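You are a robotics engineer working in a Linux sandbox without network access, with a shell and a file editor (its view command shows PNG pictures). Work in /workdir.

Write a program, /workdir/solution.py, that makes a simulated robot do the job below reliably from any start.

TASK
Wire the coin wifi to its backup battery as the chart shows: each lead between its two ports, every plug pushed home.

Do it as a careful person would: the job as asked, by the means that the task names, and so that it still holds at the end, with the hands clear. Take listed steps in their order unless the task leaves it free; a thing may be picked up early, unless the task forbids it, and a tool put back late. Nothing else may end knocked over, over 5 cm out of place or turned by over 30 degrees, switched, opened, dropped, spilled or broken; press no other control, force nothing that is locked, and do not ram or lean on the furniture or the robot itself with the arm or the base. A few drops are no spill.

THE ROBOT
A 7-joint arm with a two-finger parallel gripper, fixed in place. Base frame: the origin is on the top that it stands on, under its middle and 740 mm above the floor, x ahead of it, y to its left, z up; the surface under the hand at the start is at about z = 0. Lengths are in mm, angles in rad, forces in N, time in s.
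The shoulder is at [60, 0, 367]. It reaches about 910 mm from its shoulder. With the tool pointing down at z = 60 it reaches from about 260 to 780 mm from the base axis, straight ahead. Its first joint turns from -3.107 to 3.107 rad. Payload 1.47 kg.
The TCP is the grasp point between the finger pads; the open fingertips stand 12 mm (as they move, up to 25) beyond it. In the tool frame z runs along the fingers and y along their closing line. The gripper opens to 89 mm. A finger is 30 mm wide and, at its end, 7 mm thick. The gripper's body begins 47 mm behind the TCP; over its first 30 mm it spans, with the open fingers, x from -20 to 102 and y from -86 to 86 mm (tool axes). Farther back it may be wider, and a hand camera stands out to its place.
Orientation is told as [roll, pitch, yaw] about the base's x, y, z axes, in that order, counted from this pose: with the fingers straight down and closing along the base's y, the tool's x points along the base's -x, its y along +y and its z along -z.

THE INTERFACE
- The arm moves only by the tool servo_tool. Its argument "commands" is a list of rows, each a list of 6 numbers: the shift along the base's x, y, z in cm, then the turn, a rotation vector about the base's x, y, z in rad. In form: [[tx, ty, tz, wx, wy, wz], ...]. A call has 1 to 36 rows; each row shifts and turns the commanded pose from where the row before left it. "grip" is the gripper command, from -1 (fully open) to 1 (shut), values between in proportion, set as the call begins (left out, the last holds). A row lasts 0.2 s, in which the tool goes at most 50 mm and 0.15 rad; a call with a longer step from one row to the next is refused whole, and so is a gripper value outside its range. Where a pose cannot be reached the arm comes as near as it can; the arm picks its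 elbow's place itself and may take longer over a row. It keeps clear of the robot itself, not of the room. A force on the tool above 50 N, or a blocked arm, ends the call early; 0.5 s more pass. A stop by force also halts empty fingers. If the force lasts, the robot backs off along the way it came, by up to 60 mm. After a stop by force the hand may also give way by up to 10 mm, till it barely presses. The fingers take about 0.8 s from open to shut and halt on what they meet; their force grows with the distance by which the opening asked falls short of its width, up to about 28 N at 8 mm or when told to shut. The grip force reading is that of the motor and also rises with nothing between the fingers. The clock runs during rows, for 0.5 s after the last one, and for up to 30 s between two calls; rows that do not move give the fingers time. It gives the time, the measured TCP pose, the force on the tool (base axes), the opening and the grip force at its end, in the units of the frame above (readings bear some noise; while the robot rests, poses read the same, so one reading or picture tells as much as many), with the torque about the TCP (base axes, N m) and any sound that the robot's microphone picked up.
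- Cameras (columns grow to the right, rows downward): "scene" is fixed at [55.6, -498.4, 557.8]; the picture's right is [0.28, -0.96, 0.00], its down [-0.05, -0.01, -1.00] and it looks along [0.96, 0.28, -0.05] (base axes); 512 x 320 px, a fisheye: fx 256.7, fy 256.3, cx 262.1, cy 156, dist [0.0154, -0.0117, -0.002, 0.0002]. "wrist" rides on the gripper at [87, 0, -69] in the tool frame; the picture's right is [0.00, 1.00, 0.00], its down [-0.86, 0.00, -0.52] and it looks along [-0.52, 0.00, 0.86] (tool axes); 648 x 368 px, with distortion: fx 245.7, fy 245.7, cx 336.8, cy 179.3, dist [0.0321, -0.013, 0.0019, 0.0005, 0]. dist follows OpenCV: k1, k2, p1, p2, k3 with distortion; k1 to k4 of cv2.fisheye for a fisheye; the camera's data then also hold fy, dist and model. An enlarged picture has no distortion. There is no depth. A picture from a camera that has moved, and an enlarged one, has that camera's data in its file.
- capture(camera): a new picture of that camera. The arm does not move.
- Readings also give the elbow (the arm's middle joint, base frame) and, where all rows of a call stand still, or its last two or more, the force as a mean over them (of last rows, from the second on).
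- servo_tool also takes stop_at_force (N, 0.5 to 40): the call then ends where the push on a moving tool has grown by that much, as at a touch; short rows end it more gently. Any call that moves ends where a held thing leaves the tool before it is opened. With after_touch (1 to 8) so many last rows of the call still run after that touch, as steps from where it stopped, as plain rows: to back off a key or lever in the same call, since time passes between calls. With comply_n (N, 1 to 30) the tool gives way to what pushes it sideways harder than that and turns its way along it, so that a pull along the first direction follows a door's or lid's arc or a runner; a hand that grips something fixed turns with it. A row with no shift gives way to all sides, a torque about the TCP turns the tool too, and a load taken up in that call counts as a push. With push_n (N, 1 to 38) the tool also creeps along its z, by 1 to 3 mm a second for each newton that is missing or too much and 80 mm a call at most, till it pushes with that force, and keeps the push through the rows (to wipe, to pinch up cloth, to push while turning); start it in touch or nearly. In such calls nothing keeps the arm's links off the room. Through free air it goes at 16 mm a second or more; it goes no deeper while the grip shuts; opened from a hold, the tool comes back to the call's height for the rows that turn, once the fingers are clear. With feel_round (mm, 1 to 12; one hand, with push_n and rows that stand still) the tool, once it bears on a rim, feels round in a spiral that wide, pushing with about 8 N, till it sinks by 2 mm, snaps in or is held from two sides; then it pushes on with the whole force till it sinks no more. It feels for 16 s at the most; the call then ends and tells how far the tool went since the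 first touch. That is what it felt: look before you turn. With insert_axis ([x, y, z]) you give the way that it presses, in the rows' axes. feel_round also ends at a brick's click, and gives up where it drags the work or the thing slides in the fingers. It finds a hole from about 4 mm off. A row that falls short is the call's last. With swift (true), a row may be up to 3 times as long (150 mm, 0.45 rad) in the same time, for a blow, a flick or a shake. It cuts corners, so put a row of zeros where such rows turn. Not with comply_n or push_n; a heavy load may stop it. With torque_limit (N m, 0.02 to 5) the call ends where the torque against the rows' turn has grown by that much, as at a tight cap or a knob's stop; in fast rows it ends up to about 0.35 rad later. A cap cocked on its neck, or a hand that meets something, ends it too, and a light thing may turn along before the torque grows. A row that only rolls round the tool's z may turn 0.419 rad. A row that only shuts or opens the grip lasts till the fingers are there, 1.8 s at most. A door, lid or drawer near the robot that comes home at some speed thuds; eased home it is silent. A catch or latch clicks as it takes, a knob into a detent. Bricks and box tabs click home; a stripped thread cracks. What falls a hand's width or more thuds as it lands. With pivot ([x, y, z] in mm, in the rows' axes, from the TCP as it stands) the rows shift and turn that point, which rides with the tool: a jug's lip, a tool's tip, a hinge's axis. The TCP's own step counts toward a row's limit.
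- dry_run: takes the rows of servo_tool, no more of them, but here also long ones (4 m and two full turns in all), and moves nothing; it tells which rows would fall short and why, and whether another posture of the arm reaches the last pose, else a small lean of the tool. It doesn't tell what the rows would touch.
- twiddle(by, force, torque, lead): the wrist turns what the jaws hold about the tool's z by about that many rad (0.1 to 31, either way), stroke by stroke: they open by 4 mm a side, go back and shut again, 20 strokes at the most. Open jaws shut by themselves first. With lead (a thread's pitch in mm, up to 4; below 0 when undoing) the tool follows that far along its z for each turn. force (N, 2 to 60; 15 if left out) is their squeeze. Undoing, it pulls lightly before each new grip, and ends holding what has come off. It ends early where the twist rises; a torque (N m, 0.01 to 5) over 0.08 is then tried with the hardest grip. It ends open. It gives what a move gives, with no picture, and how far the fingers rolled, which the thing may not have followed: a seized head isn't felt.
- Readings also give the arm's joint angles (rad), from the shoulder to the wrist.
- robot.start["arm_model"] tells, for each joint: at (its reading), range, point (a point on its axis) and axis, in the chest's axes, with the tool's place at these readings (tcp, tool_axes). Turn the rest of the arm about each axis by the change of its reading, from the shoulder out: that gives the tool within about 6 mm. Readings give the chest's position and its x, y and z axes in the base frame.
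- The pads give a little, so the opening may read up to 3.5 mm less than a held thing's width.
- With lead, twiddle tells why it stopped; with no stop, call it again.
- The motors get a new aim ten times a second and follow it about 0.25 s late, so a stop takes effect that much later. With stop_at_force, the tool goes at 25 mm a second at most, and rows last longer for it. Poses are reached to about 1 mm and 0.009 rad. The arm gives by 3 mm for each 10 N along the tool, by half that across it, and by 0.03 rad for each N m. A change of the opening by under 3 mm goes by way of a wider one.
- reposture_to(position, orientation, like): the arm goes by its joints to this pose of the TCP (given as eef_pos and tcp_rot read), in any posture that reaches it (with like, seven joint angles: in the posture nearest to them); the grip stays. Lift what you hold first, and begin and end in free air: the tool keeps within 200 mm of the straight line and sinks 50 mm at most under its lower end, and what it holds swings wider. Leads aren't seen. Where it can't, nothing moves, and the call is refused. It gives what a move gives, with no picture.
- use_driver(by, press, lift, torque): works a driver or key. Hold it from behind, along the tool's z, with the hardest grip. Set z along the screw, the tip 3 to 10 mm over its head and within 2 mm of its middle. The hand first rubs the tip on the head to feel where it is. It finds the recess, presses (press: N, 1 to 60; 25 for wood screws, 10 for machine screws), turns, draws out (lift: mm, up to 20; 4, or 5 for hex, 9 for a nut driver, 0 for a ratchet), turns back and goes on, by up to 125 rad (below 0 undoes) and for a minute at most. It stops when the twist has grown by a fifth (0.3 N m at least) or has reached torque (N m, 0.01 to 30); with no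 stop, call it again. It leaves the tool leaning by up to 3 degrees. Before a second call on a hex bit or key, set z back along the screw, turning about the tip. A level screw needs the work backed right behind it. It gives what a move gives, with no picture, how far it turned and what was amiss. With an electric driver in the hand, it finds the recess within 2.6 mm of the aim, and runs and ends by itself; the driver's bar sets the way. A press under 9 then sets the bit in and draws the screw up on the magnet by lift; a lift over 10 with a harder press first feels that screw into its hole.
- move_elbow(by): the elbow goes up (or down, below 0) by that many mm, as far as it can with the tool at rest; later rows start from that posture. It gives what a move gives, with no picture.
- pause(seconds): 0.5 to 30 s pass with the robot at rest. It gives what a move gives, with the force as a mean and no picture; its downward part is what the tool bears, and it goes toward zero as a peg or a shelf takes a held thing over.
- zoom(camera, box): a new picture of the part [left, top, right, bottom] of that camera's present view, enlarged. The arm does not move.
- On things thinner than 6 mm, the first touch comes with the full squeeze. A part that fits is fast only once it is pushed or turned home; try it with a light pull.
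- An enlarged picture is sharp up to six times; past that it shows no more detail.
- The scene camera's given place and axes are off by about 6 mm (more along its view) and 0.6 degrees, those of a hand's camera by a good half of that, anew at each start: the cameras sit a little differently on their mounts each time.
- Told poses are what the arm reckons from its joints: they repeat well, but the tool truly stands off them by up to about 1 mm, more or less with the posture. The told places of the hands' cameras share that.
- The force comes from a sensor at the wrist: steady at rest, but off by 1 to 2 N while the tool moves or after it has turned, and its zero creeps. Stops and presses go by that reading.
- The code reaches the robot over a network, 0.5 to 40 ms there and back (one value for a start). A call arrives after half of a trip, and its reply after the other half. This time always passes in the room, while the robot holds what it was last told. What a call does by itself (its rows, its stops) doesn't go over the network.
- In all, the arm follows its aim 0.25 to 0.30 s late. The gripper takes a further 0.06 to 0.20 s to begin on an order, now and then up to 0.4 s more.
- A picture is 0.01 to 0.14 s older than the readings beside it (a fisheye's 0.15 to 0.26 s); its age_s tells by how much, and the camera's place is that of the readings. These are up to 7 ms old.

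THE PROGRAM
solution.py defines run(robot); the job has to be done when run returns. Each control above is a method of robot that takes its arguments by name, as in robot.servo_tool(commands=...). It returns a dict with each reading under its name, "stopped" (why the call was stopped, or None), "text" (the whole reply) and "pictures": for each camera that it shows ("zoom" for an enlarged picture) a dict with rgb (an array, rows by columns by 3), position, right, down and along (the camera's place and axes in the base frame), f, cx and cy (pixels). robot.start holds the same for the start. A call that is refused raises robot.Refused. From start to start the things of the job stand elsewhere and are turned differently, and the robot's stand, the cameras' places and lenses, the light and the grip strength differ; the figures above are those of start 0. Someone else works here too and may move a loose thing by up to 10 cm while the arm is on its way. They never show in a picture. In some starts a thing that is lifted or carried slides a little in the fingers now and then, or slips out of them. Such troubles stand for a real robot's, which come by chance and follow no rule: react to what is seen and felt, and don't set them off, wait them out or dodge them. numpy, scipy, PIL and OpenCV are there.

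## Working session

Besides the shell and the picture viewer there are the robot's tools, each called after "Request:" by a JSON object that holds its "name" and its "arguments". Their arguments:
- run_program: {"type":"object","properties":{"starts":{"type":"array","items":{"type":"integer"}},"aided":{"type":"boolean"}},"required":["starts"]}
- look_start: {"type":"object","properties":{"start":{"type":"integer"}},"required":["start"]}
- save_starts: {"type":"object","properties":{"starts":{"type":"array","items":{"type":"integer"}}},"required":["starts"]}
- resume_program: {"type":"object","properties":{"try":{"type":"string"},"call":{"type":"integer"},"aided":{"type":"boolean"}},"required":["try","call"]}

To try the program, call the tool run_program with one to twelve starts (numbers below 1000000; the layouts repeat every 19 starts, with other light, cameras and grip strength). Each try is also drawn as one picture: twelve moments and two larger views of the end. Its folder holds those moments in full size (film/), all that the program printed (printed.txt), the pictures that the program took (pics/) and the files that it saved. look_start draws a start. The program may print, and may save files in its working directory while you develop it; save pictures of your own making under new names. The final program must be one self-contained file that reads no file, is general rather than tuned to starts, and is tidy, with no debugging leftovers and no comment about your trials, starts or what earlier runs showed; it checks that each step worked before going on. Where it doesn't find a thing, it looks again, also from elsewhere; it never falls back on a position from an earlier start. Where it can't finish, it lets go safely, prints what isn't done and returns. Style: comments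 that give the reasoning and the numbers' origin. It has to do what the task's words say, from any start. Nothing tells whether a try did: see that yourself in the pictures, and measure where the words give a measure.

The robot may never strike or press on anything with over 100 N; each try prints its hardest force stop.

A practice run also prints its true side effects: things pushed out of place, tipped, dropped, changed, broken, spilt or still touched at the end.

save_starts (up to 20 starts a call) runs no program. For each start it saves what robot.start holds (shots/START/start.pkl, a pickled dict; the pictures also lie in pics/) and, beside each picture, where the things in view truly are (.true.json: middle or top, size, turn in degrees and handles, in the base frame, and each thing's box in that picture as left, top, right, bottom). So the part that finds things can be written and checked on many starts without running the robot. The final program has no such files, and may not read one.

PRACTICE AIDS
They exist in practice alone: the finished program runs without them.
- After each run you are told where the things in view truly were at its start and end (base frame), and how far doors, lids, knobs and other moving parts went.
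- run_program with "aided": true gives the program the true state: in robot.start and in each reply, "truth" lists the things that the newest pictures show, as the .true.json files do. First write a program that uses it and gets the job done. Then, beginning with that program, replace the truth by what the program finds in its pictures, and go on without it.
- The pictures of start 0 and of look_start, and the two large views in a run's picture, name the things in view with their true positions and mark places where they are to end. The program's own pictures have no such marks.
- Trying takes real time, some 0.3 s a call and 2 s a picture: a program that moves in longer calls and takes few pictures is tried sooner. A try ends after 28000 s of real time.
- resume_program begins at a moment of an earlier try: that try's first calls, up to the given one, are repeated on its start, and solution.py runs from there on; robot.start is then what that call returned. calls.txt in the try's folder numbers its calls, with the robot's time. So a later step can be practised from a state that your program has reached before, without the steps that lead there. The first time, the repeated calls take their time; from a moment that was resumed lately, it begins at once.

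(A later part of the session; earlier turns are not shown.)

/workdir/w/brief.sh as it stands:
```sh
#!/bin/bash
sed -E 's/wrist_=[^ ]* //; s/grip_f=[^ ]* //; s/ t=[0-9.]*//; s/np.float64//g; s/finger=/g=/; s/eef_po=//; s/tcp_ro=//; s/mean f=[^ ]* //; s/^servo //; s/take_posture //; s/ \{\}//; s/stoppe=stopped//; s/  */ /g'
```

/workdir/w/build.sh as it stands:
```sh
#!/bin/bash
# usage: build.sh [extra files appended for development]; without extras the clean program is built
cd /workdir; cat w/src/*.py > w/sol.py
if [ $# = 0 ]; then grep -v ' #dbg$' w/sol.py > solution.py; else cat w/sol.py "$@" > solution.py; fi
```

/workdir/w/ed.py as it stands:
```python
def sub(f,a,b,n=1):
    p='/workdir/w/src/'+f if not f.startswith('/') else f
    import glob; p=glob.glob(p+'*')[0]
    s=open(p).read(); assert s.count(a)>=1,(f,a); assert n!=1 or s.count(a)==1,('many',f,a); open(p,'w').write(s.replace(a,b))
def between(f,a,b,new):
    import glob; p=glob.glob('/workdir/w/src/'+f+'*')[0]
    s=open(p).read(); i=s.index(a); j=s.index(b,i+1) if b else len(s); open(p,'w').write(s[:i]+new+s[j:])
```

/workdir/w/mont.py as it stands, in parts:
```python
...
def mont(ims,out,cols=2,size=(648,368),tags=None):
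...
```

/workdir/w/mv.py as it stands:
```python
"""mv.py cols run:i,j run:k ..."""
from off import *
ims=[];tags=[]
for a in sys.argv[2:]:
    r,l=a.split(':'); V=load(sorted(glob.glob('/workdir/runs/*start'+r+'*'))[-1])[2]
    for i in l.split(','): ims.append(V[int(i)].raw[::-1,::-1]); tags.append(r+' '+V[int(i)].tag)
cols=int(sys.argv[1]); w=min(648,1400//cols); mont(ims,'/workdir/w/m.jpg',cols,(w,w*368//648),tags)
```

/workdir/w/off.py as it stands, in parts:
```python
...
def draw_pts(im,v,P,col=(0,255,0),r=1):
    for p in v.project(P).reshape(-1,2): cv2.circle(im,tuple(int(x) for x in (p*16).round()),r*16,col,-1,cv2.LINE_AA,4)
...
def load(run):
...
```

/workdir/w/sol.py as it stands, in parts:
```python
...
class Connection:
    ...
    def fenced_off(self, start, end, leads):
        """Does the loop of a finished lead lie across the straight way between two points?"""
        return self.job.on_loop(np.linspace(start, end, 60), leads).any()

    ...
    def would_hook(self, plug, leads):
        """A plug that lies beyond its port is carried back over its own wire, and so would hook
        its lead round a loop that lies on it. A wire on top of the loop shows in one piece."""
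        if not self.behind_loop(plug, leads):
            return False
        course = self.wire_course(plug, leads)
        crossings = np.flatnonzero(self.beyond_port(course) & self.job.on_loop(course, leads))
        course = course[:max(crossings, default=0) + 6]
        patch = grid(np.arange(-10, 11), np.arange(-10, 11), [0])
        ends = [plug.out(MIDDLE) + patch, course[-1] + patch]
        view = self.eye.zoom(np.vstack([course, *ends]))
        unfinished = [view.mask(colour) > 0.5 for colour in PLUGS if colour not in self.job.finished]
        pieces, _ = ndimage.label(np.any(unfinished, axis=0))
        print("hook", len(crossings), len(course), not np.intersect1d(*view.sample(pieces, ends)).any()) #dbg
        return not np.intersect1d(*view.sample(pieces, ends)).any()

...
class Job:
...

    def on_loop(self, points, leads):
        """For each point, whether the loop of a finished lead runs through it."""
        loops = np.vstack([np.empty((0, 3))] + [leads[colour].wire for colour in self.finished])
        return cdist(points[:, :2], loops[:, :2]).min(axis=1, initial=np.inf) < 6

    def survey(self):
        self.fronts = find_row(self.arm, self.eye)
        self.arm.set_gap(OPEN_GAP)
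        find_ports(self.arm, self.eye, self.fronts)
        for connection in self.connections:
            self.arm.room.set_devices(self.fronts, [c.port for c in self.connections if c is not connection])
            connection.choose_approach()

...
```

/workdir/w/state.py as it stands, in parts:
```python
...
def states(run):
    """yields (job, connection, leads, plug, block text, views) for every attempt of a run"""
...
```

```bash
cd /workdir/w && python3 - <<'E'
from ed import *
sub('i_job','return self.job.on_loop(np.linspace(start, end, 60), leads).any()','return self.job.loop_distance(np.linspace(start, end, 60), leads).min() < 6')
sub('i_job','self.job.on_loop(course, leads))','(self.job.loop_distance(course, leads) < 13))')
sub('i_job','course[:max(crossings, default=0) + 6]','course[:max(crossings, default=0) + 5]')
between('i_job','    def on_loop(','    def survey(','''    def loop_distance(self, points, leads):
        """For each point, how far it is from the nearest loop of a finished lead."""
        loops = np.vstack([np.empty((0, 3))] + [leads[colour].wire for colour in self.finished])
        return cdist(points[:, :2], loops[:, :2]).min(axis=1, initial=np.inf)

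''')
E
./build.sh w/dbg.py; cat > hook.py <<'E'
from state import *
import sol
ims=[];tags=[]
for run in sys.argv[1:]:
    V=load('/workdir/runs/'+run)[2]
    for j,c,leads,plug,b,vs in states(run):
        if 'hemmed True' in b:
            L=leads(); i=int(re.search(r'VIEW (\d+) zoom_on<look_at_plug',b)[1]); got=[]
            def z(p): got.append(p); return V[i]
            c.eye.zoom=z; sol.print=lambda *a:None
            r=c.would_hook(plug,L); im=V[i].raw.copy()
            if got: draw_pts(im,V[i],got[0][:-882],r=3)
            ims.append(im[::-1,::-1]); tags.append(f'{run[-4:]} {i} hook={r}'); break
mont(ims,'m.jpg',4,(350,199),tags)
E
python3 hook.py 034_start40{34,35,36,31,33} 034_start502{3,4,5} 024_start40{00,04,08,14,15,17} 025_start4019 023_start3134 2>&1 | cut -c1-170
```

```text
(no output)
```

View /workdir/w/m.jpg

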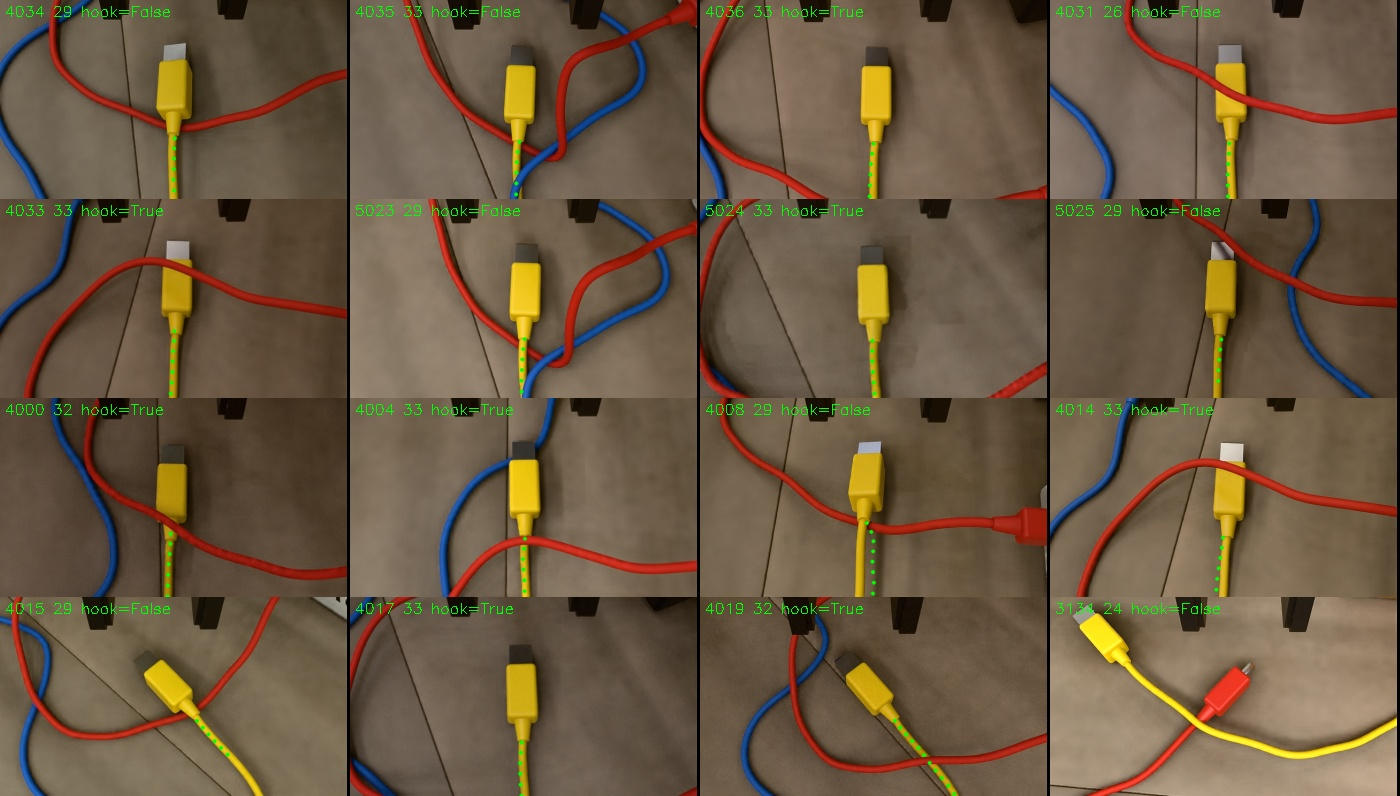

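Request:
{"name": "run_program", "arguments": {"starts": [7616,7606,7607,7609,7608,7610,7614,7618,7605,7601,7611,4025], "aided": true}}

```text
start 7616: the program ran to its end; ended at 416 s after 288 calls; force stops 0; side effects: none; picture: runs/035_start7616/film.png
truly, at the start (base frame, mm): red lead middle [601.0, 236.0, 3.0]; red plug middle [801.0, 212.0, 7.0], turned -97.0 degrees; red plug middle [401.0, 260.0, 7.0], turned -97.0 degrees; yellow lead middle [435.0, 296.0, 5.0]; yellow plug middle [627.0, 274.0, 8.0], turned -95.0 degrees; yellow plug middle [245.0, 328.0, 8.0], turned -99.0 degrees; blue lead middle [424.0, 330.0, 3.0]; blue plug middle [742.0, 285.0, 7.0], turned -98.0 degrees; blue plug middle [105.0, 377.0, 7.0], turned -98.0 degrees; wiring chart middle [469.0, -80.0, 175.0], turned -168.0 degrees
truly, at the end (base frame, mm): red lead middle [680.0, 276.0, 26.0]; red plug middle [730.0, 174.0, 50.0], turned -180.0 degrees; red plug middle [605.0, 175.0, 51.0], turned 1.0 degrees; yellow lead middle [445.0, 269.0, 26.0]; yellow plug middle [495.0, 172.0, 50.0], turned 180.0 degrees; yellow plug middle [363.0, 173.0, 50.0], turned 0.0 degrees; blue lead middle [561.0, 278.0, 21.0]; blue plug middle [830.0, 174.0, 50.0], turned -179.0 degrees; blue plug middle [297.0, 174.0, 50.0], turned 0.0 degrees; wiring chart middle [469.0, -80.0, 175.0], turned -168.0 degrees
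All six plugs are home.

start 7606: the program ran to its end; ended at 554 s after 377 calls; force stops 0; side effects: none; picture: runs/035_start7606/film.png
truly, at the start (base frame, mm): red lead middle [210.0, -387.0, 3.0]; red plug middle [173.0, -189.0, 7.0], turned 11.0 degrees; red plug middle [247.0, -585.0, 7.0], turned 10.0 degrees; yellow lead middle [199.0, -567.0, 4.0]; yellow plug middle [258.0, -383.0, 8.0], turned -19.0 degrees; yellow plug middle [143.0, -752.0, 8.0], turned -17.0 degrees; blue lead middle [98.0, -360.0, 2.0]; blue plug middle [155.0, -44.0, 7.0], turned -10.0 degrees; blue plug middle [41.0, -677.0, 7.0], turned -10.0 degrees; wiring chart middle [531.0, -404.0, 175.0], turned -94.0 degrees
truly, at the end (base frame, mm): red lead middle [174.0, -278.0, 23.0]; red plug middle [276.0, -220.0, 50.0], turned -90.0 degrees; red plug middle [276.0, -345.0, 50.0], turned 90.0 degrees; yellow lead middle [179.0, -519.0, 24.0]; yellow plug middle [277.0, -455.0, 50.0], turned -90.0 degrees; yellow plug middle [277.0, -587.0, 50.0], turned 90.0 degrees; blue lead middle [166.0, -384.0, 21.0]; blue plug middle [276.0, -120.0, 50.0], turned -89.0 degrees; blue plug middle [276.0, -653.0, 50.0], turned 90.0 degrees; wiring chart middle [531.0, -404.0, 175.0], turned -94.0 degrees
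All six plugs are home.

start 7607: the program ran to its end; ended at 670 s after 434 calls; force stops 0; side effects: none; picture: runs/035_start7607/film.png
truly, at the start (base frame, mm): red lead middle [154.0, -451.0, 4.0]; yellow lead middle [155.0, -577.0, 4.0]; yellow plug middle [194.0, -399.0, 8.0], turned -28.0 degrees; blue lead middle [205.0, -370.0, 2.0]; blue plug middle [166.0, -51.0, 7.0], turned 7.0 degrees; blue plug middle [245.0, -690.0, 7.0], turned 7.0 degrees; wiring chart middle [557.0, -384.0, 175.0], turned -81.0 degrees
truly, at the end (base frame, mm): red lead middle [207.0, -375.0, 27.0]; red plug middle [275.0, -271.0, 50.0], turned -88.0 degrees; red plug middle [275.0, -396.0, 50.0], turned 91.0 degrees; yellow lead middle [181.0, -557.0, 24.0]; yellow plug middle [277.0, -505.0, 50.0], turned -90.0 degrees; blue lead middle [193.0, -421.0, 23.0]; blue plug middle [276.0, -170.0, 50.0], turned -90.0 degrees; wiring chart middle [557.0, -384.0, 175.0], turned -81.0 degrees
All six plugs are home.

start 7609: the program ran to its end; ended at 466 s after 316 calls; force stops 0; side effects: none; picture: runs/035_start7609/film.png
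truly, at the start (base frame, mm): red lead middle [352.0, -21.0, 3.0]; red plug middle [199.0, 111.0, 7.0], turned 49.0 degrees; red plug middle [504.0, -153.0, 7.0], turned 49.0 degrees; yellow lead middle [498.0, -111.0, 3.0]; yellow plug middle [376.0, 39.0, 8.0], turned 39.0 degrees; yellow plug middle [621.0, -260.0, 8.0], turned 39.0 degrees; blue lead middle [528.0, -62.0, 2.0]; blue plug middle [325.0, 187.0, 7.0], turned 39.0 degrees; blue plug middle [730.0, -312.0, 7.0], turned 39.0 degrees
truly, at the end (base frame, mm): red lead middle [315.0, 74.0, 23.0]; red plug middle [350.0, 181.0, 50.0], turned -45.0 degrees; red plug middle [439.0, 92.0, 49.0], turned 135.0 degrees; yellow lead middle [488.0, -93.0, 26.0]; yellow plug middle [518.0, 16.0, 50.0], turned -45.0 degrees; yellow plug middle [611.0, -78.0, 50.0], turned 135.0 degrees; blue lead middle [394.0, -3.0, 20.0]; blue plug middle [280.0, 251.0, 50.0], turned -45.0 degrees; blue plug middle [657.0, -126.0, 50.0], turned 135.0 degrees; wiring chart middle [551.0, 289.0, 175.0], turned -41.0 degrees
All six plugs are home.

start 7608: the program ran to its end; ended at 589 s after 377 calls; force stops 0; side effects: none; picture: runs/035_start7608/film.png
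truly, at the start (base frame, mm): red lead middle [344.0, 276.0, 3.0]; red plug middle [156.0, 348.0, 7.0], turned 71.0 degrees; red plug middle [536.0, 213.0, 7.0], turned 72.0 degrees; yellow lead middle [524.0, 328.0, 3.0]; yellow plug middle [335.0, 292.0, 8.0], turned 100.0 degrees; yellow plug middle [713.0, 365.0, 8.0], turned 101.0 degrees; blue lead middle [278.0, 215.0, 2.0]; blue plug middle [597.0, 175.0, 7.0], turned 83.0 degrees; wiring chart middle [399.0, 584.0, 175.0], turned 3.0 degrees
truly, at the end (base frame, mm): red lead middle [272.0, 273.0, 25.0]; red plug middle [220.0, 376.0, 50.0], turned 0.0 degrees; red plug middle [345.0, 376.0, 50.0], turned -180.0 degrees; yellow lead middle [515.0, 280.0, 25.0]; yellow plug middle [455.0, 378.0, 50.0], turned 0.0 degrees; yellow plug middle [587.0, 378.0, 49.0], turned -180.0 degrees; blue lead middle [385.0, 269.0, 16.0]; blue plug middle [120.0, 376.0, 50.0], turned 0.0 degrees; blue plug middle [653.0, 376.0, 49.0], turned 180.0 degrees; wiring chart middle [399.0, 584.0, 175.0], turned 3.0 degrees
All six plugs are home.

start 7610: the program ran to its end; ended at 546 s after 358 calls; force stops 0; side effects: none; picture: runs/035_start7610/film.png
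truly, at the start (base frame, mm): red lead middle [397.0, -57.0, 3.0]; red plug middle [253.0, 84.0, 7.0], turned 46.0 degrees; red plug middle [528.0, -209.0, 7.0], turned 34.0 degrees; yellow lead middle [510.0, -158.0, 3.0]; yellow plug middle [354.0, -54.0, 8.0], turned 46.0 degrees; yellow plug middle [679.0, -248.0, 8.0], turned 59.0 degrees; blue lead middle [337.0, -70.0, 2.0]; blue plug middle [152.0, 196.0, 7.0], turned 41.0 degrees; blue plug middle [570.0, -293.0, 7.0], turned 41.0 degrees; wiring chart middle [692.0, 84.0, 175.0], turned -46.0 degrees
truly, at the end (base frame, mm): red lead middle [350.0, -34.0, 26.0]; red plug middle [386.0, 75.0, 50.0], turned -45.0 degrees; red plug middle [474.0, -14.0, 50.0], turned 135.0 degrees; yellow lead middle [526.0, -202.0, 26.0]; yellow plug middle [553.0, -90.0, 50.0], turned -45.0 degrees; blue lead middle [425.0, -119.0, 17.0]; blue plug middle [315.0, 145.0, 50.0], turned -45.0 degrees; wiring chart middle [692.0, 84.0, 175.0], turned -46.0 degrees
All six plugs are home.

start 7614: the program ran to its end; ended at 517 s after 338 calls; force stops 0; side effects: none; picture: runs/035_start7614/film.png
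truly, at the start (base frame, mm): red lead middle [430.0, -50.0, 3.0]; red plug middle [320.0, 120.0, 7.0], turned 35.0 degrees; red plug middle [541.0, -219.0, 8.0], turned 37.0 degrees; yellow lead middle [563.0, -211.0, 3.0]; yellow plug middle [405.0, -100.0, 8.0], turned 55.0 degrees; yellow plug middle [722.0, -322.0, 8.0], turned 55.0 degrees; blue lead middle [462.0, -239.0, 2.0]; blue plug middle [297.0, 37.0, 7.0], turned 33.0 degrees; blue plug middle [648.0, -502.0, 7.0], turned 33.0 degrees
truly, at the end (base frame, mm): red lead middle [420.0, -104.0, 26.0]; red plug middle [456.0, 4.0, 50.0], turned -45.0 degrees; red plug middle [545.0, -84.0, 50.0], turned 135.0 degrees; yellow lead middle [597.0, -273.0, 27.0]; yellow plug middle [624.0, -161.0, 50.0], turned -45.0 degrees; yellow plug middle [718.0, -255.0, 50.0], turned 135.0 degrees; blue lead middle [497.0, -188.0, 18.0]; blue plug middle [386.0, 75.0, 50.0], turned -44.0 degrees
All six plugs are home.

start 7618: the program ran to its end; ended at 545 s after 350 calls; force stops 0; side effects: none; picture: runs/035_start7618/film.png
truly, at the start (base frame, mm): red lead middle [439.0, 37.0, 3.0]; red plug middle [277.0, 156.0, 7.0], turned 52.0 degrees; red plug middle [607.0, -74.0, 7.0], turned 57.0 degrees; yellow lead middle [611.0, -98.0, 3.0]; yellow plug middle [481.0, 43.0, 8.0], turned 35.0 degrees; yellow plug middle [754.0, -228.0, 8.0], turned 48.0 degrees; blue lead middle [447.0, -173.0, 2.0]; blue plug middle [206.0, 40.0, 7.0], turned 49.0 degrees; blue plug middle [688.0, -387.0, 7.0], turned 49.0 degrees
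truly, at the end (base frame, mm): red lead middle [314.0, 74.0, 24.0]; red plug middle [350.0, 181.0, 50.0], turned -45.0 degrees; red plug middle [439.0, 92.0, 50.0], turned 135.0 degrees; yellow lead middle [493.0, -98.0, 24.0]; yellow plug middle [518.0, 16.0, 50.0], turned -45.0 degrees; yellow plug middle [611.0, -78.0, 50.0], turned 135.0 degrees; blue lead middle [388.0, -14.0, 21.0]; blue plug middle [280.0, 251.0, 50.0], turned -44.0 degrees; wiring chart middle [690.0, 208.0, 175.0], turned -60.0 degrees
All six plugs are home.

start 7605: the program ran to its end; ended at 518 s after 338 calls; force stops 0; side effects: none; picture: runs/035_start7605/film.png
truly, at the start (base frame, mm): red lead middle [390.0, 64.0, 3.0]; red plug middle [265.0, 222.0, 7.0], turned 38.0 degrees; red plug middle [513.0, -96.0, 7.0], turned 36.0 degrees; yellow lead middle [490.0, -48.0, 3.0]; yellow plug middle [329.0, 59.0, 8.0], turned 56.0 degrees; yellow plug middle [651.0, -156.0, 8.0], turned 56.0 degrees; blue lead middle [485.0, -177.0, 2.0]; blue plug middle [250.0, 42.0, 7.0], turned 47.0 degrees; blue plug middle [721.0, -396.0, 7.0], turned 47.0 degrees; wiring chart middle [731.0, 187.0, 175.0], turned -54.0 degrees
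truly, at the end (base frame, mm): red lead middle [386.0, 2.0, 24.0]; red plug middle [421.0, 110.0, 50.0], turned -45.0 degrees; red plug middle [510.0, 22.0, 50.0], turned 135.0 degrees; yellow lead middle [561.0, -166.0, 24.0]; yellow plug middle [589.0, -55.0, 50.0], turned -45.0 degrees; blue lead middle [459.0, -80.0, 24.0]; blue plug middle [351.0, 181.0, 50.0], turned -45.0 degrees; wiring chart middle [731.0, 187.0, 175.0], turned -54.0 degrees
All six plugs are home.

start 7601: the program ran to its end; ended at 493 s after 318 calls; force stops 0; side effects: none; picture: runs/035_start7601/film.png
truly, at the start (base frame, mm): red lead middle [626.0, 308.0, 4.0]; red plug middle [825.0, 277.0, 7.0], turned -95.0 degrees; red plug middle [436.0, 369.0, 11.0], turned -115.0 degrees; yellow lead middle [392.0, 285.0, 3.0]; yellow plug middle [575.0, 349.0, 8.0], turned -68.0 degrees; yellow plug middle [205.0, 234.0, 8.0], turned -76.0 degrees; blue lead middle [417.0, 356.0, 2.0]; blue plug middle [736.0, 392.0, 7.0], turned -84.0 degrees; blue plug middle [97.0, 321.0, 7.0], turned -84.0 degrees; wiring chart middle [562.0, -78.0, 175.0], turned -180.0 degrees
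truly, at the end (base frame, mm): red lead middle [693.0, 266.0, 25.0]; red plug middle [730.0, 174.0, 50.0], turned 180.0 degrees; yellow lead middle [439.0, 271.0, 27.0]; yellow plug middle [495.0, 173.0, 50.0], turned -179.0 degrees; yellow plug middle [363.0, 172.0, 50.0], turned 0.0 degrees; blue lead middle [571.0, 274.0, 20.0]; blue plug middle [830.0, 174.0, 50.0], turned -180.0 degrees; blue plug middle [297.0, 174.0, 50.0], turned -1.0 degrees; wiring chart middle [562.0, -78.0, 175.0], turned -180.0 degrees
All six plugs are home.

start 7611: the program ran to its end; ended at 406 s after 278 calls; force stops 0; side effects: none; picture: runs/035_start7611/film.png
truly, at the start (base frame, mm): red lead middle [444.0, -132.0, 3.0]; red plug middle [333.0, 36.0, 7.0], turned 33.0 degrees; red plug middle [555.0, -301.0, 7.0], turned 32.0 degrees; yellow lead middle [569.0, -283.0, 3.0]; yellow plug middle [405.0, -179.0, 8.0], turned 58.0 degrees; yellow plug middle [732.0, -387.0, 8.0], turned 58.0 degrees; blue lead middle [409.0, -218.0, 2.0]; blue plug middle [228.0, 48.0, 7.0], turned 34.0 degrees; blue plug middle [589.0, -485.0, 7.0], turned 34.0 degrees
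truly, at the end (base frame, mm): red lead middle [385.0, -70.0, 25.0]; red plug middle [421.0, 39.0, 50.0], turned -45.0 degrees; red plug middle [510.0, -49.0, 50.0], turned 135.0 degrees; yellow lead middle [561.0, -236.0, 27.0]; yellow plug middle [589.0, -126.0, 50.0], turned -45.0 degrees; yellow plug middle [682.0, -219.0, 50.0], turned 135.0 degrees; blue lead middle [462.0, -152.0, 19.0]; blue plug middle [351.0, 110.0, 50.0], turned -45.0 degrees; blue plug middle [727.0, -267.0, 50.0], turned 135.0 degrees; wiring chart middle [739.0, 48.0, 175.0], turned -34.0 degrees
All six plugs are home.

start 4025: the program ran to its end; ended at 429 s after 293 calls; force stops 0; side effects: none; picture: runs/035_start4025/film.png
truly, at the start (base frame, mm): red lead middle [601.0, 236.0, 3.0]; red plug middle [801.0, 212.0, 7.0], turned -97.0 degrees; red plug middle [401.0, 260.0, 7.0], turned -97.0 degrees; yellow lead middle [435.0, 296.0, 5.0]; yellow plug middle [627.0, 274.0, 8.0], turned -95.0 degrees; yellow plug middle [245.0, 328.0, 8.0], turned -99.0 degrees; blue lead middle [424.0, 330.0, 3.0]; blue plug middle [742.0, 285.0, 7.0], turned -98.0 degrees; blue plug middle [105.0, 377.0, 7.0], turned -98.0 degrees
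truly, at the end (base frame, mm): red lead middle [680.0, 276.0, 25.0]; red plug middle [730.0, 174.0, 50.0], turned 180.0 degrees; red plug middle [605.0, 174.0, 50.0], turned 0.0 degrees; yellow lead middle [444.0, 269.0, 26.0]; yellow plug middle [495.0, 173.0, 50.0], turned 180.0 degrees; yellow plug middle [363.0, 172.0, 50.0], turned 0.0 degrees; blue lead middle [561.0, 278.0, 22.0]; blue plug middle [830.0, 174.0, 50.0], turned -179.0 degrees; blue plug middle [297.0, 174.0, 50.0], turned 0.0 degrees; wiring chart middle [469.0, -80.0, 175.0], turned -168.0 degrees
All six plugs are home.
```

```bash
cd /workdir/w; python3 ev.py '035_*' | sed -E 's/ \(-?[0-9]+,-?[0-9]+,-?[0-9]+d\) IN/ IN/g' | cut -c1-500; grep -h -E "^(hook|cover .*True)" ../runs/035_*/say.txt | sort | uniq -c
```

```text
--- 035_start4025
13rB X(-50,267,83d) w87>-75,223; 17rB IN; 23rR IN; 29yR HC(-112,90,85d) w163>-185,47; 33yR C(-150,36,62d) IN; 39yC IN; 45bB IN; 51bC IN
--- 035_start7601
13rB w162>-115,119; 19rB IN; 28rR (-240,-103,-91d); 34yR IN; 40yC IN; 46bB X(-233,201,97d) w164>-233,31; 50bB IN; 56bC IN
--- 035_start7605
16rB X(-44,383,83d) w57>-126,362; 20rB IN; 26rR IN; 32yR HC(-118,204,101d) w174>-238,84; 36yR IN; 42yC IN; 48bB IN; 54bC IN
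--- 035_start7606
16rB IN; 22rR IN; 28yR H(-114,88,79d) IN; 35yC IN way way; 43bB X(-132,372,80d) w289>-133,252; 49bB X(-162,269,85d) w57>-247,122; 56bB IN; 64bC IN
--- 035_start7607
16rB IN; 22rR (-171,-176,-98d) w309>-213,-103; 26rR C(-167,-132,-103d) felt IN; 34yR HX(-71,83,62d) w117>-145,40; 39yR H(-104,53,64d) w116>-164,-51; 44yR IN; 50yC w162>-143,-201; 53yC IN; 59bB way X(-126,413,99d) w115>-126,243; 63bB IN; 72bC out:bc rake; 75bC IN
--- 035_start7608
16rB X(-38,258,70d) w58>-88,258; 20rB IN; 26rR IN; 32yR H(-86,142,67d) w118>-146,38; 37yR IN; 43yC IN; 49bB X(-135,456,83d) w191>-92,431O; 53bB X(-136,433,99d) p>-76,329; 57bB IN; 63bC IN
--- 035_start7609
16rB IN; 22rR IN; 28yR H(-118,73,94d) IN; 35yC IN; 41bB X(-95,189,102d) w57>-108,141; 45bB IN; 51bC IN
--- 035_start7610
19rB IN; 25rR IN; 31yR HC(-130,118,86d) w117>-162,2; 36yR IN; 42yC IN; 48bB X(-93,443,85d) w72>-115,361; 52bB IN; 58bC IN
--- 035_start7611
13rB IN; 19rR IN; 25yR IN; 31yC IN; 39bB IN; 47bC IN
--- 035_start7614
16rB X(-26,373,80d) w173>-69,209; 20rB IN; 26rR IN; 32yR HC(-122,241,83d) w175>-242,121; 37yR IN; 43yC IN; 51bB IN; 59bC IN
--- 035_start7616
13rB X(-52,265,83d) w87>-77,222; 17rB IN; 23rR IN; 29yR HC(-113,88,85d) w160>-187,46; 33yR C(-153,35,62d) IN; 39yC IN; 45bB IN; 51bC IN
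--- 035_start7618
18rB IN; 24rR X(-36,-141,-59d) w56>-84,-128; 28rR IN; 34yR IN; 40yC X(-32,-355,-56d) w117>-117,-270; 44yC IN; 50bB IN; 56bC IN
      3 cover False False True
      3 cover False True False
      5 cover True False False
      1 hook 0 5 False
      1 hook 10 16 True
      1 hook 12 26 True
      1 hook 3 7 False
      1 hook 3 7 True
      1 hook 4 8 False
      1 hook 4 8 True
```

```bash
cd /workdir/w && cat src/e_dev.py src/f_port.py src/g_plug.py
```

```text
# ------------------------------------------------------ finding the devices

def fronts_in_row(row):
    """The rough front of every device, given the router's."""
    return {name: row @ Pose((0, -kind.row_offset, 0)) for name, kind in DEVICES.items()}


def match_row(views):
    """Where a black, a white and an orange box in a row explain the views best.

    Points inside a box show its colour from every side, so each box is tested near its
    foot and near its top. Returns a score (0 to 1) and the rough pose of every front.
    """
    cell, reach = 10.0, 36
    xs, ys = np.arange(-600, 1150, cell), np.arange(-1100, 1100, cell)
    solid = {}
    for name, kind in DEVICES.items():
        points = grid(xs, ys, [15, kind.height - 5]).reshape(len(xs), len(ys), 2, 3)
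        solid[name] = share_of_colour(views, kind.colour, points) @ np.float32([0.35, 0.65])
    steps = np.arange(-reach, reach + 1) * cell
    around = grid(steps, steps, [0]).reshape(len(steps), len(steps), 3)
    best_score, row = -1.0, None
    for heading in np.radians(np.arange(0, 360, 3)):
        local = around @ turn("z", heading)
        score = 1.0
        for name, kind in DEVICES.items():
            foot = (ramp(np.abs(local[..., 0] - kind.depth / 2) - kind.depth / 2, 5, -5)
                    * ramp(np.abs(local[..., 1] + kind.row_offset) - kind.width / 2, 5, -5))
            fill = cv2.filter2D(solid[name], -1, foot / foot.sum(), borderType=cv2.BORDER_CONSTANT)
            score = score * np.cbrt(np.maximum(fill, 0))
        i, j = np.unravel_index(score.argmax(), score.shape)
        if score[i, j] > best_score:
            best_score, row = score[i, j], Pose((xs[i], ys[j], 0), turn("z", heading))
    return best_score, fronts_in_row(row)


def find_row(arm, eye):
    """Look round from above the chart's height till the row of devices is made out."""
    views = [eye.first]
    arm.rise(CHART_HEIGHT + 90)
    start = arm.pose.p
    arm.room.bar_unseen(start)
    ahead = (390, 0, start[2])   # here the hand can face every way, and no wall is near
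    stations = [(ahead, angle) for angle in (45, -45, -100, 100)] + [(start, angle) for angle in (0, 80, -80)]
    for count, (place, angle) in enumerate(stations, 1):
        if arm.go([Pose(place, hand_axes(np.radians(angle), 0.05))]):
            views.append(eye.look())
        if count >= 2:
            eye.balance(views)
            score, fronts = match_row(views)
            print("row", count, score, fronts["router"].p, np.degrees(fronts["router"].heading)) #dbg
            # A wrong place scores under 0.3; at first, more is asked, so that all of the row is seen.
            if score > (0.5 if count < len(stations) else 0.33):
                return fronts
    raise Trouble("the three devices were not found")


# ------------------------------------------------- ports, camera calibration

FACE_CELL = 0.4   # mm a pixel in straightened pictures of a device's front
MIDLINE = np.array([15.0, 0.0, 20.0])   # between the fingertips, on the camera's side (tool frame)


def port_pose(fronts, device, label):
    """The frame that a plug has when it is home in this port."""
    return fronts[device] @ Pose((0, -DEVICES[device].ports[label], PORT_HEIGHT))


def face_points(half_width, half_height):
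    """A raster on a port frame's y-z plane."""
    ys, zs = (np.arange(-round(half / FACE_CELL), round(half / FACE_CELL) + 1) * FACE_CELL
              for half in (half_width, half_height))
    return grid([0], ys, zs).reshape(len(ys), len(zs), 3)


def port_likeness(view, port, device, label, search, size=RING_RADIUS + 2):
    """Correlation with a drawn port, for shifts of up to `search` along the front.

    It uses the blue channel, in which the ring stands out from black and orange alike.
    """
    _, y, z = np.moveaxis(face_points(size, size), -1, 0)
    radius = np.hypot(y, z)
    rim = np.maximum(np.abs(y) - 6.4, np.abs(z) - 4.6) if label in FLAT_PORTS else radius - 3.1
    casing = 1.5 if DEVICES[device].colour == "white" else 0.0
    drawn = (ramp(rim, -0.5, 0.5) + (casing - 1) * ramp(radius - RING_RADIUS, -0.5, 0.5)).astype(np.float32)
    margin = round(search / FACE_CELL) * FACE_CELL + round(size / FACE_CELL) * FACE_CELL
    face = view.sample(view.rgb[..., 2], port.out(face_points(margin, margin)))
    return cv2.matchTemplate(face, drawn, cv2.TM_CCOEFF_NORMED)


def peak(likeness):
    """The best correlation and its shift in the port's frame, to a fraction of a cell."""
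    inner = likeness[1:-1, 1:-1]
    i, j = np.array(np.unravel_index(inner.argmax(), inner.shape)) + 1
    fine = [np.clip((a - c) / min(2 * (a - 2 * b + c), -1e-9), -1, 1)
            for a, b, c in (likeness[i - 1:i + 2, j], likeness[i, j - 1:j + 2])]
    cells = np.array([i, j]) + fine - (np.array(likeness.shape) - 1) / 2
    return likeness[i, j], np.r_[0, cells * FACE_CELL]


def sight_ports(view, fronts, device):
    """Sightings (view, device, label, pixel) of a device's ports; all of them or none."""
    ports = {label: port_pose(fronts, device, label) for label in DEVICES[device].ports}
    if unit(fronts[device].p - view.camera.p) @ fronts[device].ahead < 0.45:
        return []   # too grazing
    # The ports are sought together, so that neither a letter nor a neighbour passes for one.
    together = sum(ndimage.maximum_filter(port_likeness(view, port, device, label, 40), round(8 / FACE_CELL))
                   for label, port in ports.items())
    common = Pose(peak(together)[1])
    sightings = []
    for label, port in ports.items():
        score, shift = peak(port_likeness(view, port @ common, device, label, 9))
        place = (port @ common).out([shift])
        if score < 0.7 or view.sample(view.unhidden, place)[0] < 1:
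            return []
        sightings.append((view, device, label, view.project(place)[0]))
    return sightings


def sight_midline(view):
    """The picture column of the point midway between the fingertips, or None.

    It is taken from the dark fingers' outer edges against the table.
    """
    ys = np.arange(-30, 30, 0.1)
    strip = view.tool.out(grid(MIDLINE[:1], ys, MIDLINE[2] + np.arange(-2, 2.1, 0.25)))
    brightness = view.sample(view.rgb.max(-1), strip).reshape(len(ys), -1).mean(1)
    slope = ndimage.gaussian_filter1d(brightness, 3, order=1) / brightness.max()
    outer, edges = view.gap / 2 + FINGER_THICKNESS, []
    for side in (1, -1):
        outward = side * slope * (np.abs(ys - side * outer) < 5)
        edges.append(ys[outward.argmax()])
    if abs((edges[0] - edges[1]) / 2 - outer) > 1.5:
        return None
    return view.project(view.tool.out(MIDLINE + [0, np.mean(edges), 0]))[0]


def adjust(eye, fronts, sightings, midline=None):
    """Fit the fronts and the camera's mount to the sightings; returns the misses in mm.

    midline, a view with its column between the fingers, pins the mount sideways, which
    the ports alone leave uncertain by a millimetre or two.
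    """
    rough = fronts["router"]

    def miss(view, place, pixel):
        return (view.project(place) - pixel) / view.focal * view.camera.into(place)[2]

    def port_misses(x):
        eye.mount_error = Pose.from_vector(x)
        common, *own = (Pose((dx, dy, 0), turn("z", spin)) for dx, dy, spin in x[6:].reshape(-1, 3))
        for (name, front), change in zip(fronts_in_row(rough @ common).items(), own):
            fronts[name] = front @ change
        return np.array([miss(view, port_pose(fronts, device, label).p, pixel)
                         for view, device, label, pixel in sightings])

    # The mount is told to about 3 mm and 0.35 degrees; the arm's own errors blur each
    # sighting by about half a millimetre. A front that was not sighted follows the row.
    spread = np.r_[[3.0] * 3, [0.006] * 3, [100, 100, 0.3], [10, 10, 0.02] * len(DEVICES)]

    def residuals(x):
        rows = [port_misses(x).ravel() / 0.5, x / spread]
        if midline:
            view, column = midline
            rows.append(miss(view, view.tool.out(MIDLINE), column)[:1] / 0.1)
        return np.concatenate(rows)

    fit = least_squares(residuals, np.zeros(len(spread)), x_scale=spread, loss="soft_l1", f_scale=2.0)
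    return np.linalg.norm(port_misses(fit.x), axis=1)


def register(eye, fronts, views):
    """Sight the ports in these views and adjust to them; returns the sightings that agree."""
    def sight_all(guess):
        return [sighting for view in views for name in DEVICES for sighting in sight_ports(view, guess, name)]

    sightings = sight_all(fronts)
    if len({device for _, device, _, _ in sightings}) < len(DEVICES):
        # The rough row can be farther off, in depth and turn, than a search along the fronts covers.
        sightings = max((sight_all(fronts_in_row(fronts["router"] @ Pose((depth, 0, 0), turn("z", spin))))
                         for depth, spin in grid([0, -30, 30, -60, 60], [0, -0.1, 0.1])), key=len)
    if not sightings:
        return []
    return [sighting for sighting, miss in zip(sightings, adjust(eye, fronts, sightings)) if miss < 1.5]


def find_ports(arm, eye, fronts):
    """Refine the fronts from close views; from unlike sides these also give the mount."""
    views, sightings = [], []
    for farther in (0, 50, 100):
        # device, degrees aside, degrees of dip, distance
        for device, aside, dip, distance in (("router", 0, 50, 330), ("battery", -30, 35, 210),
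                                             ("router", 0, 30, 200), ("coin box", 30, 35, 210)):
            arm.room.set_devices(fronts)
            front = fronts[device]
            target = front.out((PORT_HEIGHT + 15) * UP)   # aimed high, the fingers do not hide the ports
            if not arm.go([eye.pose_to_see(target, front.heading + np.radians(angle), np.radians(dip), distance + farther)
                           for angle in sorted((-30, -15, 0, 15, 30), key=lambda a: abs(a - aside))]):
                continue
            views += [eye.look(), eye.zoom(front.out(grid([0], [-100, 100], [20, 80])))]
            sightings = register(eye, fronts, views)
        places = [{tuple(view.tool.p) for view, seen, _, _ in sightings if seen == name} for name in DEVICES]
        if min(map(len, places)) >= 2:
            break
    else:
        raise Trouble("the ports were not made out")
    router = fronts["router"]
    for aside in (0, -120, 120):
        if arm.go([eye.pose_to_see(router.out((-220, aside - 100, 0)), router.heading + np.radians(angle),
                                   np.radians(65), 300) for angle in (30, 0, 60, -30, -60)]):
            view = eye.zoom(arm.pose.out(MIDLINE + grid([0], [-34, 34], [0])))
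            column = sight_midline(view)
            if column is not None:
                adjust(eye, fronts, sightings, (view, column))
                break
    arm.room.set_devices(fronts)


# ------------------------------------------------------------ measuring plugs

EDGE_RADIUS = 2.0   # of the plug's body


def plug_solids(kind):
    """Corner points of the body (less its rounded edges) and of the boot."""
    core = kind.half - EDGE_RADIUS
    body = grid([EDGE_RADIUS - kind.length, -EDGE_RADIUS], [-core, core], [-core, core])
    ring = turn("x", np.linspace(0, 2 * np.pi, 12, endpoint=False)) @ UP
    boot = np.vstack([ring * kind.boot - [kind.length, 0, 0],
                      ring * BOOT_END - [kind.length + BOOT_LENGTH, 0, 0]])
    return body, boot


def hull_distance(pixels, corners):
    """Distance of pixels from the convex hull of the corners, below zero inside it."""
    corners = corners[cv2.convexHull(corners.astype(np.float32), returnPoints=False)[:, 0]]
    ex, ey = (np.roll(corners, -1, 0) - corners).T
    dx, dy = pixels[:, :1] - corners[:, 0], pixels[:, 1:] - corners[:, 1]
    part = np.clip((dx * ex + dy * ey) / (ex * ex + ey * ey + 1e-9), 0, 1)
    distance = np.sqrt(((dx - part * ex) ** 2 + (dy - part * ey) ** 2).min(1))
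    return np.where((ex * dy - ey * dx >= 0).all(1), -distance, distance)


class Patch:
    """The pixels of a view round the place where a plug is expected."""

    def __init__(self, view, colour, pose, margin):
        self.view, self.solids = view, plug_solids(PLUGS[colour])
        corners = pose.out(np.vstack(self.solids))
        self.mm = max(view.camera.into(corners)[:, 2].mean(), 30) / view.focal[0]
        outline = view.project(corners)
        stride = max(1, int(max(0.3, margin / 12) / self.mm))
        low = np.maximum(outline.min(0) - margin / self.mm, 0).astype(int)
        high = np.minimum(outline.max(0) + margin / self.mm, view.raw.shape[1::-1]).astype(int)
        self.pixels = grid(np.arange(low[0], high[0], stride), np.arange(low[1], high[1], stride))
        index = tuple(self.pixels.T[::-1].astype(int))
        self.own = view.mask(colour)[index]
        foreign = cv2.dilate(view.other_leads(colour), np.ones((5, 5)))[index] > 0.5
        self.usable = ~foreign & (view.unhidden[index] > 0)
        # The wire bends any way, so a cone behind the boot is left out of the comparison.
        rim = self.solids[1][12:]
        cone = view.project(pose.out(np.vstack([rim, rim * [1, 3, 3] - [20, 0, 0]])))
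        self.usable &= hull_distance(self.pixels, cone) > 0
        if unit(pose.into(view.camera.p))[0] > 0.5:   # from ahead, the bare pin covers part of the body
            kind = PLUGS[colour]
            pin = grid([0, kind.pin], *[[-kind.boot, kind.boot]] * 2)   # it is about as thick as the boot
            self.usable &= hull_distance(self.pixels, view.project(pose.out(pin))) > 0

    def distance(self, pose):
        """Each pixel's distance in mm from the outline that the plug has in this pose."""
        body, boot = (hull_distance(self.pixels, self.view.project(pose.out(solid))) * self.mm
                      for solid in self.solids)
        return np.minimum(body - EDGE_RADIUS, boot)

    def misfit(self, pose, blur):
        drawn = 0.5 - 0.5 * np.tanh(self.distance(pose) / max(blur, self.mm))
        return (drawn - self.own) * self.usable * np.sqrt(2000 / max(len(self.pixels), 1))

    def agreement(self, pose):
        """1 if the plug's colour fills its outline and ends there, less otherwise."""
        distance, slack = self.distance(pose), 0.6 + self.mm
        inside = (distance < -slack) & self.usable
        halo = (distance > slack) & (distance < slack + 2) & self.usable
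        if inside.sum() < 8 or halo.sum() < 8:
            return 0.0
        return self.own[inside].mean() - self.own[halo].mean()


def fit_plug(views, colour, guess, spread, blurs):
    """Move the plug's model till its outline matches the colour in all views.

    spread tells how far the guess may be off along and about the plug's axes; the fit
    runs once for each of the blurs (mm). Returns the pose and the worst agreement.
    """
    spread, x = np.array(spread, float), np.zeros(6)
    for blur in blurs:
        patches = [Patch(view, colour, guess @ Pose.from_vector(x * spread), 2.5 + 3 * blur) for view in views]

        def misfit(x):
            pose = guess @ Pose.from_vector(x * spread)
            return np.concatenate([patch.misfit(pose, blur) for patch in patches] + [x * (0.5 + blur)])

        x = least_squares(misfit, x, max_nfev=15, ftol=1e-4).x
    pose = guess @ Pose.from_vector(x * spread)
    return pose, min(patch.agreement(pose) for patch in patches)


def held_edge(view, colour, pose, top):
    """How far above its place in this pose the plug's outline ends, at its top front or
    its bottom rear edge (measured along the plug's z); None if no edge shows.

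    The pads mirror the plug's colour and glare bleaches its top, so fit_plug is of no use
    between the fingers. Here a faint tint is enough, but it has to span their gap.
    """
    kind, outward = PLUGS[colour], 1 if top else -1
    x = -EDGE_RADIUS if top else EDGE_RADIUS - kind.length
    ray = unit(pose.into(view.camera.p) - (x, 0, outward * kind.half))
    edge = outward * (kind.half - EDGE_RADIUS + EDGE_RADIUS / abs(ray[0]))   # where the ray grazes
    ys, zs = np.linspace(1 - kind.half, kind.half - 1, 48), outward * np.arange(-12, 12, 0.1)
    tint = view.tint(colour)
    # The glossy top mirrors what stands ahead: red turns brown and blue purple there.
    # Both mixes vanish for grey, and the second one for the orange coin box too.
    if top and colour == "red":
        tint = view.rgb @ np.float32([1, -1, 0]) / (view.rgb.max(-1) + 0.15)
    elif top and colour == "blue":
        tint = np.maximum(tint, view.rgb @ np.float32([0.45, -1, 0.55]) / (view.rgb.max(-1) + GRAIN))
    tint = view.sample(tint, pose.out(grid([x], ys, edge + zs))).reshape(len(ys), -1)
    # Below the plug, its wire covers the middle, and another wire may hide one corner.
    profiles = [np.median(tint, axis=0)] if top else np.percentile(np.split(tint, 2), 22, axis=1)
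    found = []
    for profile in profiles:
        # At the outline the tint falls by 0.25 or more within a millimetre, and stays low.
        fall = -10 * ndimage.gaussian_filter1d(np.clip(profile, 0, 0.4), 3, order=1)
        fall[:-10] *= ramp(profile[10:], 0.28, 0.13)
        best = fall[10:-10].argmax() + 10
        if fall[best] > 0.1:
            near = best + np.arange(-5, 4)
            found.append(zs[near[ndimage.gaussian_filter1d(profile, 2, order=1)[near].argmin()]])
    return min(found, key=abs, default=None)


def fit_held_plug(view, colour, guess, spread):
    """Correct a held plug's pose from its two edges; None if they do not show.

    Between the pads it can only slide (x, z) and pitch. The edges give two equations for
    these three, so the least change, in units of spread, is taken.
    """
    kind, spread, pose = PLUGS[colour], np.array(spread), guess
    corners = np.array([[0, 0, kind.half], [-kind.length, 0, -kind.half]])
    for _ in range(3):
        offsets = [held_edge(view, colour, pose, top) for top in (True, False)]
        if None in offsets:
            return None
        rays = corners - pose.into(view.camera.p)
        slope = -rays[:, 2] / rays[:, 0]
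        effect = np.column_stack([slope, np.ones(2), slope * corners[:, 2] - corners[:, 0] + MIDDLE[0]])
        dx, dz, pitch = spread * np.linalg.lstsq(effect * spread, offsets, rcond=None)[0]
        pose = pose @ Pose(MIDDLE + (dx, 0, dz), turn("y", pitch)) @ Pose(-MIDDLE)
    return pose
```

```bash
cd /workdir/w && grep -n -A40 "^== red lead to router" ../runs/035_start7601/moves.txt | tail -n 22 | ./brief.sh | cut -c1-200; grep -n -A12 "^== blue lead to coin" ../runs/035_start7607/moves.txt | grep -vE "swing|settle" | ./brief.sh | cut -c1-170; python3 mv.py 3 7607:27,29,30,69,71,73,75,76,77
```

```text
148-servo slide<follow {'stop_at_force': 5.0} [576.0,285.1,104.1] [0.0,-0.435,-1.969] force=[0.1,-0.1,0.1] g=12.9 joint =[0.628,1.004,-0.054,1.154,-0.194,1.358,-0.506]
149-servo slide<follow {'stop_at_force': 5.0} [605.0,239.4,104.3] [0.004,-0.438,-1.569] force=[-0.3,0.0,0.0] g=12.9 joint =[0.602,0.887,-0.084,1.391,-0.344,1.121,-0.84]
150-servo slide<measure_held [604.9,239.3,107.1] [0.003,-0.436,-1.569] force=[0.1,0.2,-0.2] g=12.9 joint =[0.602,0.881,-0.082,1.391,-0.344,1.126,-0.841]
151-VIEW 31 measure_held<line_up
152-held [ 0.1 0. -0.06] 0.72
153-servo slide<line_up [605.0,240.1,77.3] [0.005,-0.448,-1.57] force=[-0.1,0.0,0.2] g=12.9 joint =[0.607,0.946,-0.086,1.368,-0.354,1.094,-0.817]
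154-VIEW 32 line_up<insert
155-port 0.96 [0. 0.23 0.1 ]
156-servo slide<line_up [605.0,204.1,77.8] [0.005,-0.448,-1.57] force=[-0.4,0.1,-0.1] g=12.9 joint =[0.567,0.885,-0.099,1.484,-0.374,1.025,-0.84]
157-miss [ 0.43 -0.08 -0.4 ]
158-servo slide<line_up [604.9,204.3,77.5] [0.005,-0.448,-1.57] force=[-0.3,-0.1,-0.1] g=12.9 joint =[0.567,0.887,-0.099,1.484,-0.374,1.025,-0.84]
159-miss [ 0.63 0.02 -0.1 ]
160-servo slide<press {'stop_at_force': 13} in row 22: the force on the tool changed by as much as was asked; the comma [604.5,192.0,80.4] [0.009,-0.426,-1.561] force=[-0.1,0.9,-0.3] g=13.3 joint =[0.
161-push [-2.94 0.19 2.49] [-0.9 -0.1 -0.3]
162-servo slide<press {'stop_at_force': 18} [604.0,186.5,84.0] [0.014,-0.398,-1.55] force=[-1.1,16.9,2.3] g=13.3 joint =[0.518,0.81,-0.086,1.599,-0.382,0.93,-0.88]
163-servo slide<press {'stop_at_force': 8} [604.5,187.7,82.3] [0.009,-0.426,-1.56] force=[-1.5,2.2,3.1] g=13.3 joint =[0.534,0.834,-0.094,1.56,-0.386,0.969,-0.862]
164-push [1.36 0.22 4.39] [-2.2 -1.5 3.1]
165-servo slide<press {'stop_at_force': 25} [603.3,184.1,84.2] [0.017,-0.389,-1.546] force=[1.1,23.4,0.1] g=12.9 joint =[0.51,0.799,-0.08,1.614,-0.386,0.916,-0.883]
166-servo slide<press {'stop_at_force': 8} [604.3,185.5,82.9] [0.011,-0.424,-1.56] force=[-1.0,3.1,3.1] g=12.9 joint =[0.529,0.829,-0.091,1.571,-0.389,0.963,-0.862]
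167-push [3.5 0.09 4.93] [-3.1 -1. 3.1]
168-servo slide<push {'stop_at_force': 5.0} in row 9: the force on the tool changed by as much as was asked; the comman [604.6,186.2,80.4] [0.007,-0.436,-1.565] force=[0.1,0.1,0.1] g=13.3 joint =[0.53
169-servo set_gap<release {'grip': 0.4157303370786517} [604.5,186.1,80.5] [0.012,-0.429,-1.559] force=[0.0,0.0,-0.1] g=25.8 joint =[0.532,0.836,-0.093,1.567,-0.394,0.962,-0.859]
481:== blue lead to coin box POWER 0
484-VIEW 73 zoom_on<look_at_port
485-in port blue lead to coin box POWER 0.0 [36.53 -0. 0.01] 0.95
486-move by rake -54.6 -8.7 0.61
489-servo set_gap<rake {'grip': 1.0} [242.7,-459.0,112.1] [0.002,-0.607,0.0] force=[0.1,0.0,0.2] g=0.0 joint =[-1.459,0.463,0.098,2.18,1.04,0.653,0.869]
490-servo slide<touch_down [242.5,-458.9,43.4] [0.002,-0.609,-0.002] force=[0.1,0.0,-0.1] g=0.0 joint =[-1.473,0.658,0.126,2.107,1.157,0.572,0.709]
491-servo slide<touch_down {'stop_at_force': 3} in row 7: the force on the tool changed by as much as was asked; the comman [242.7,-459.5,32.3] [0.002,-0.608,-0.002] forc
492-servo slide<touch_down {'stop_at_force': 8} [242.7,-459.4,32.4] [0.002,-0.608,-0.002] force=[0.0,0.1,0.6] g=0.0 joint =[-1.475,0.691,0.129,2.089,1.173,0.562,0.686]
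493-servo slide<rake {'stop_at_force': 5.0} [172.7,-459.1,32.8] [0.002,-0.608,0.0] force=[0.2,0.1,0.1] g=0.0 joint =[-1.562,0.67,0.049,2.112,1.11,0.654,0.614]
--
503:== blue lead to coin box POWER 1
506-VIEW 76 zoom_on<look_at_plug
507-top 0.94 [0.13 1.04 0.69]
508-hemmed False covered False chain True [-56.65 124.11 7.19] 9.77
509-cover False False False
511-take<advance [-1.41 0.36 0.15 2.54 1.12 0.41 0.63] [207.2,-331.0,59.9] [0.0,-0.421,0.169] force=[0.0,0.2,0.2] g=26.0 joint =[-1.374,0.358,0.117,2.539,1.131,0.419,0.62
513-VIEW 77 zoom_on<take
514-both 0.88 [ 233.78 -325.96 7.21] [-0.15 2.08 9.69]
515-servo slide<close_on [206.4,-331.1,48.4] [-0.002,-0.44,0.169] force=[0.3,0.2,0.1] g=26.0 joint =[-1.396,0.403,0.129,2.519,1.187,0.417,0.55]
```

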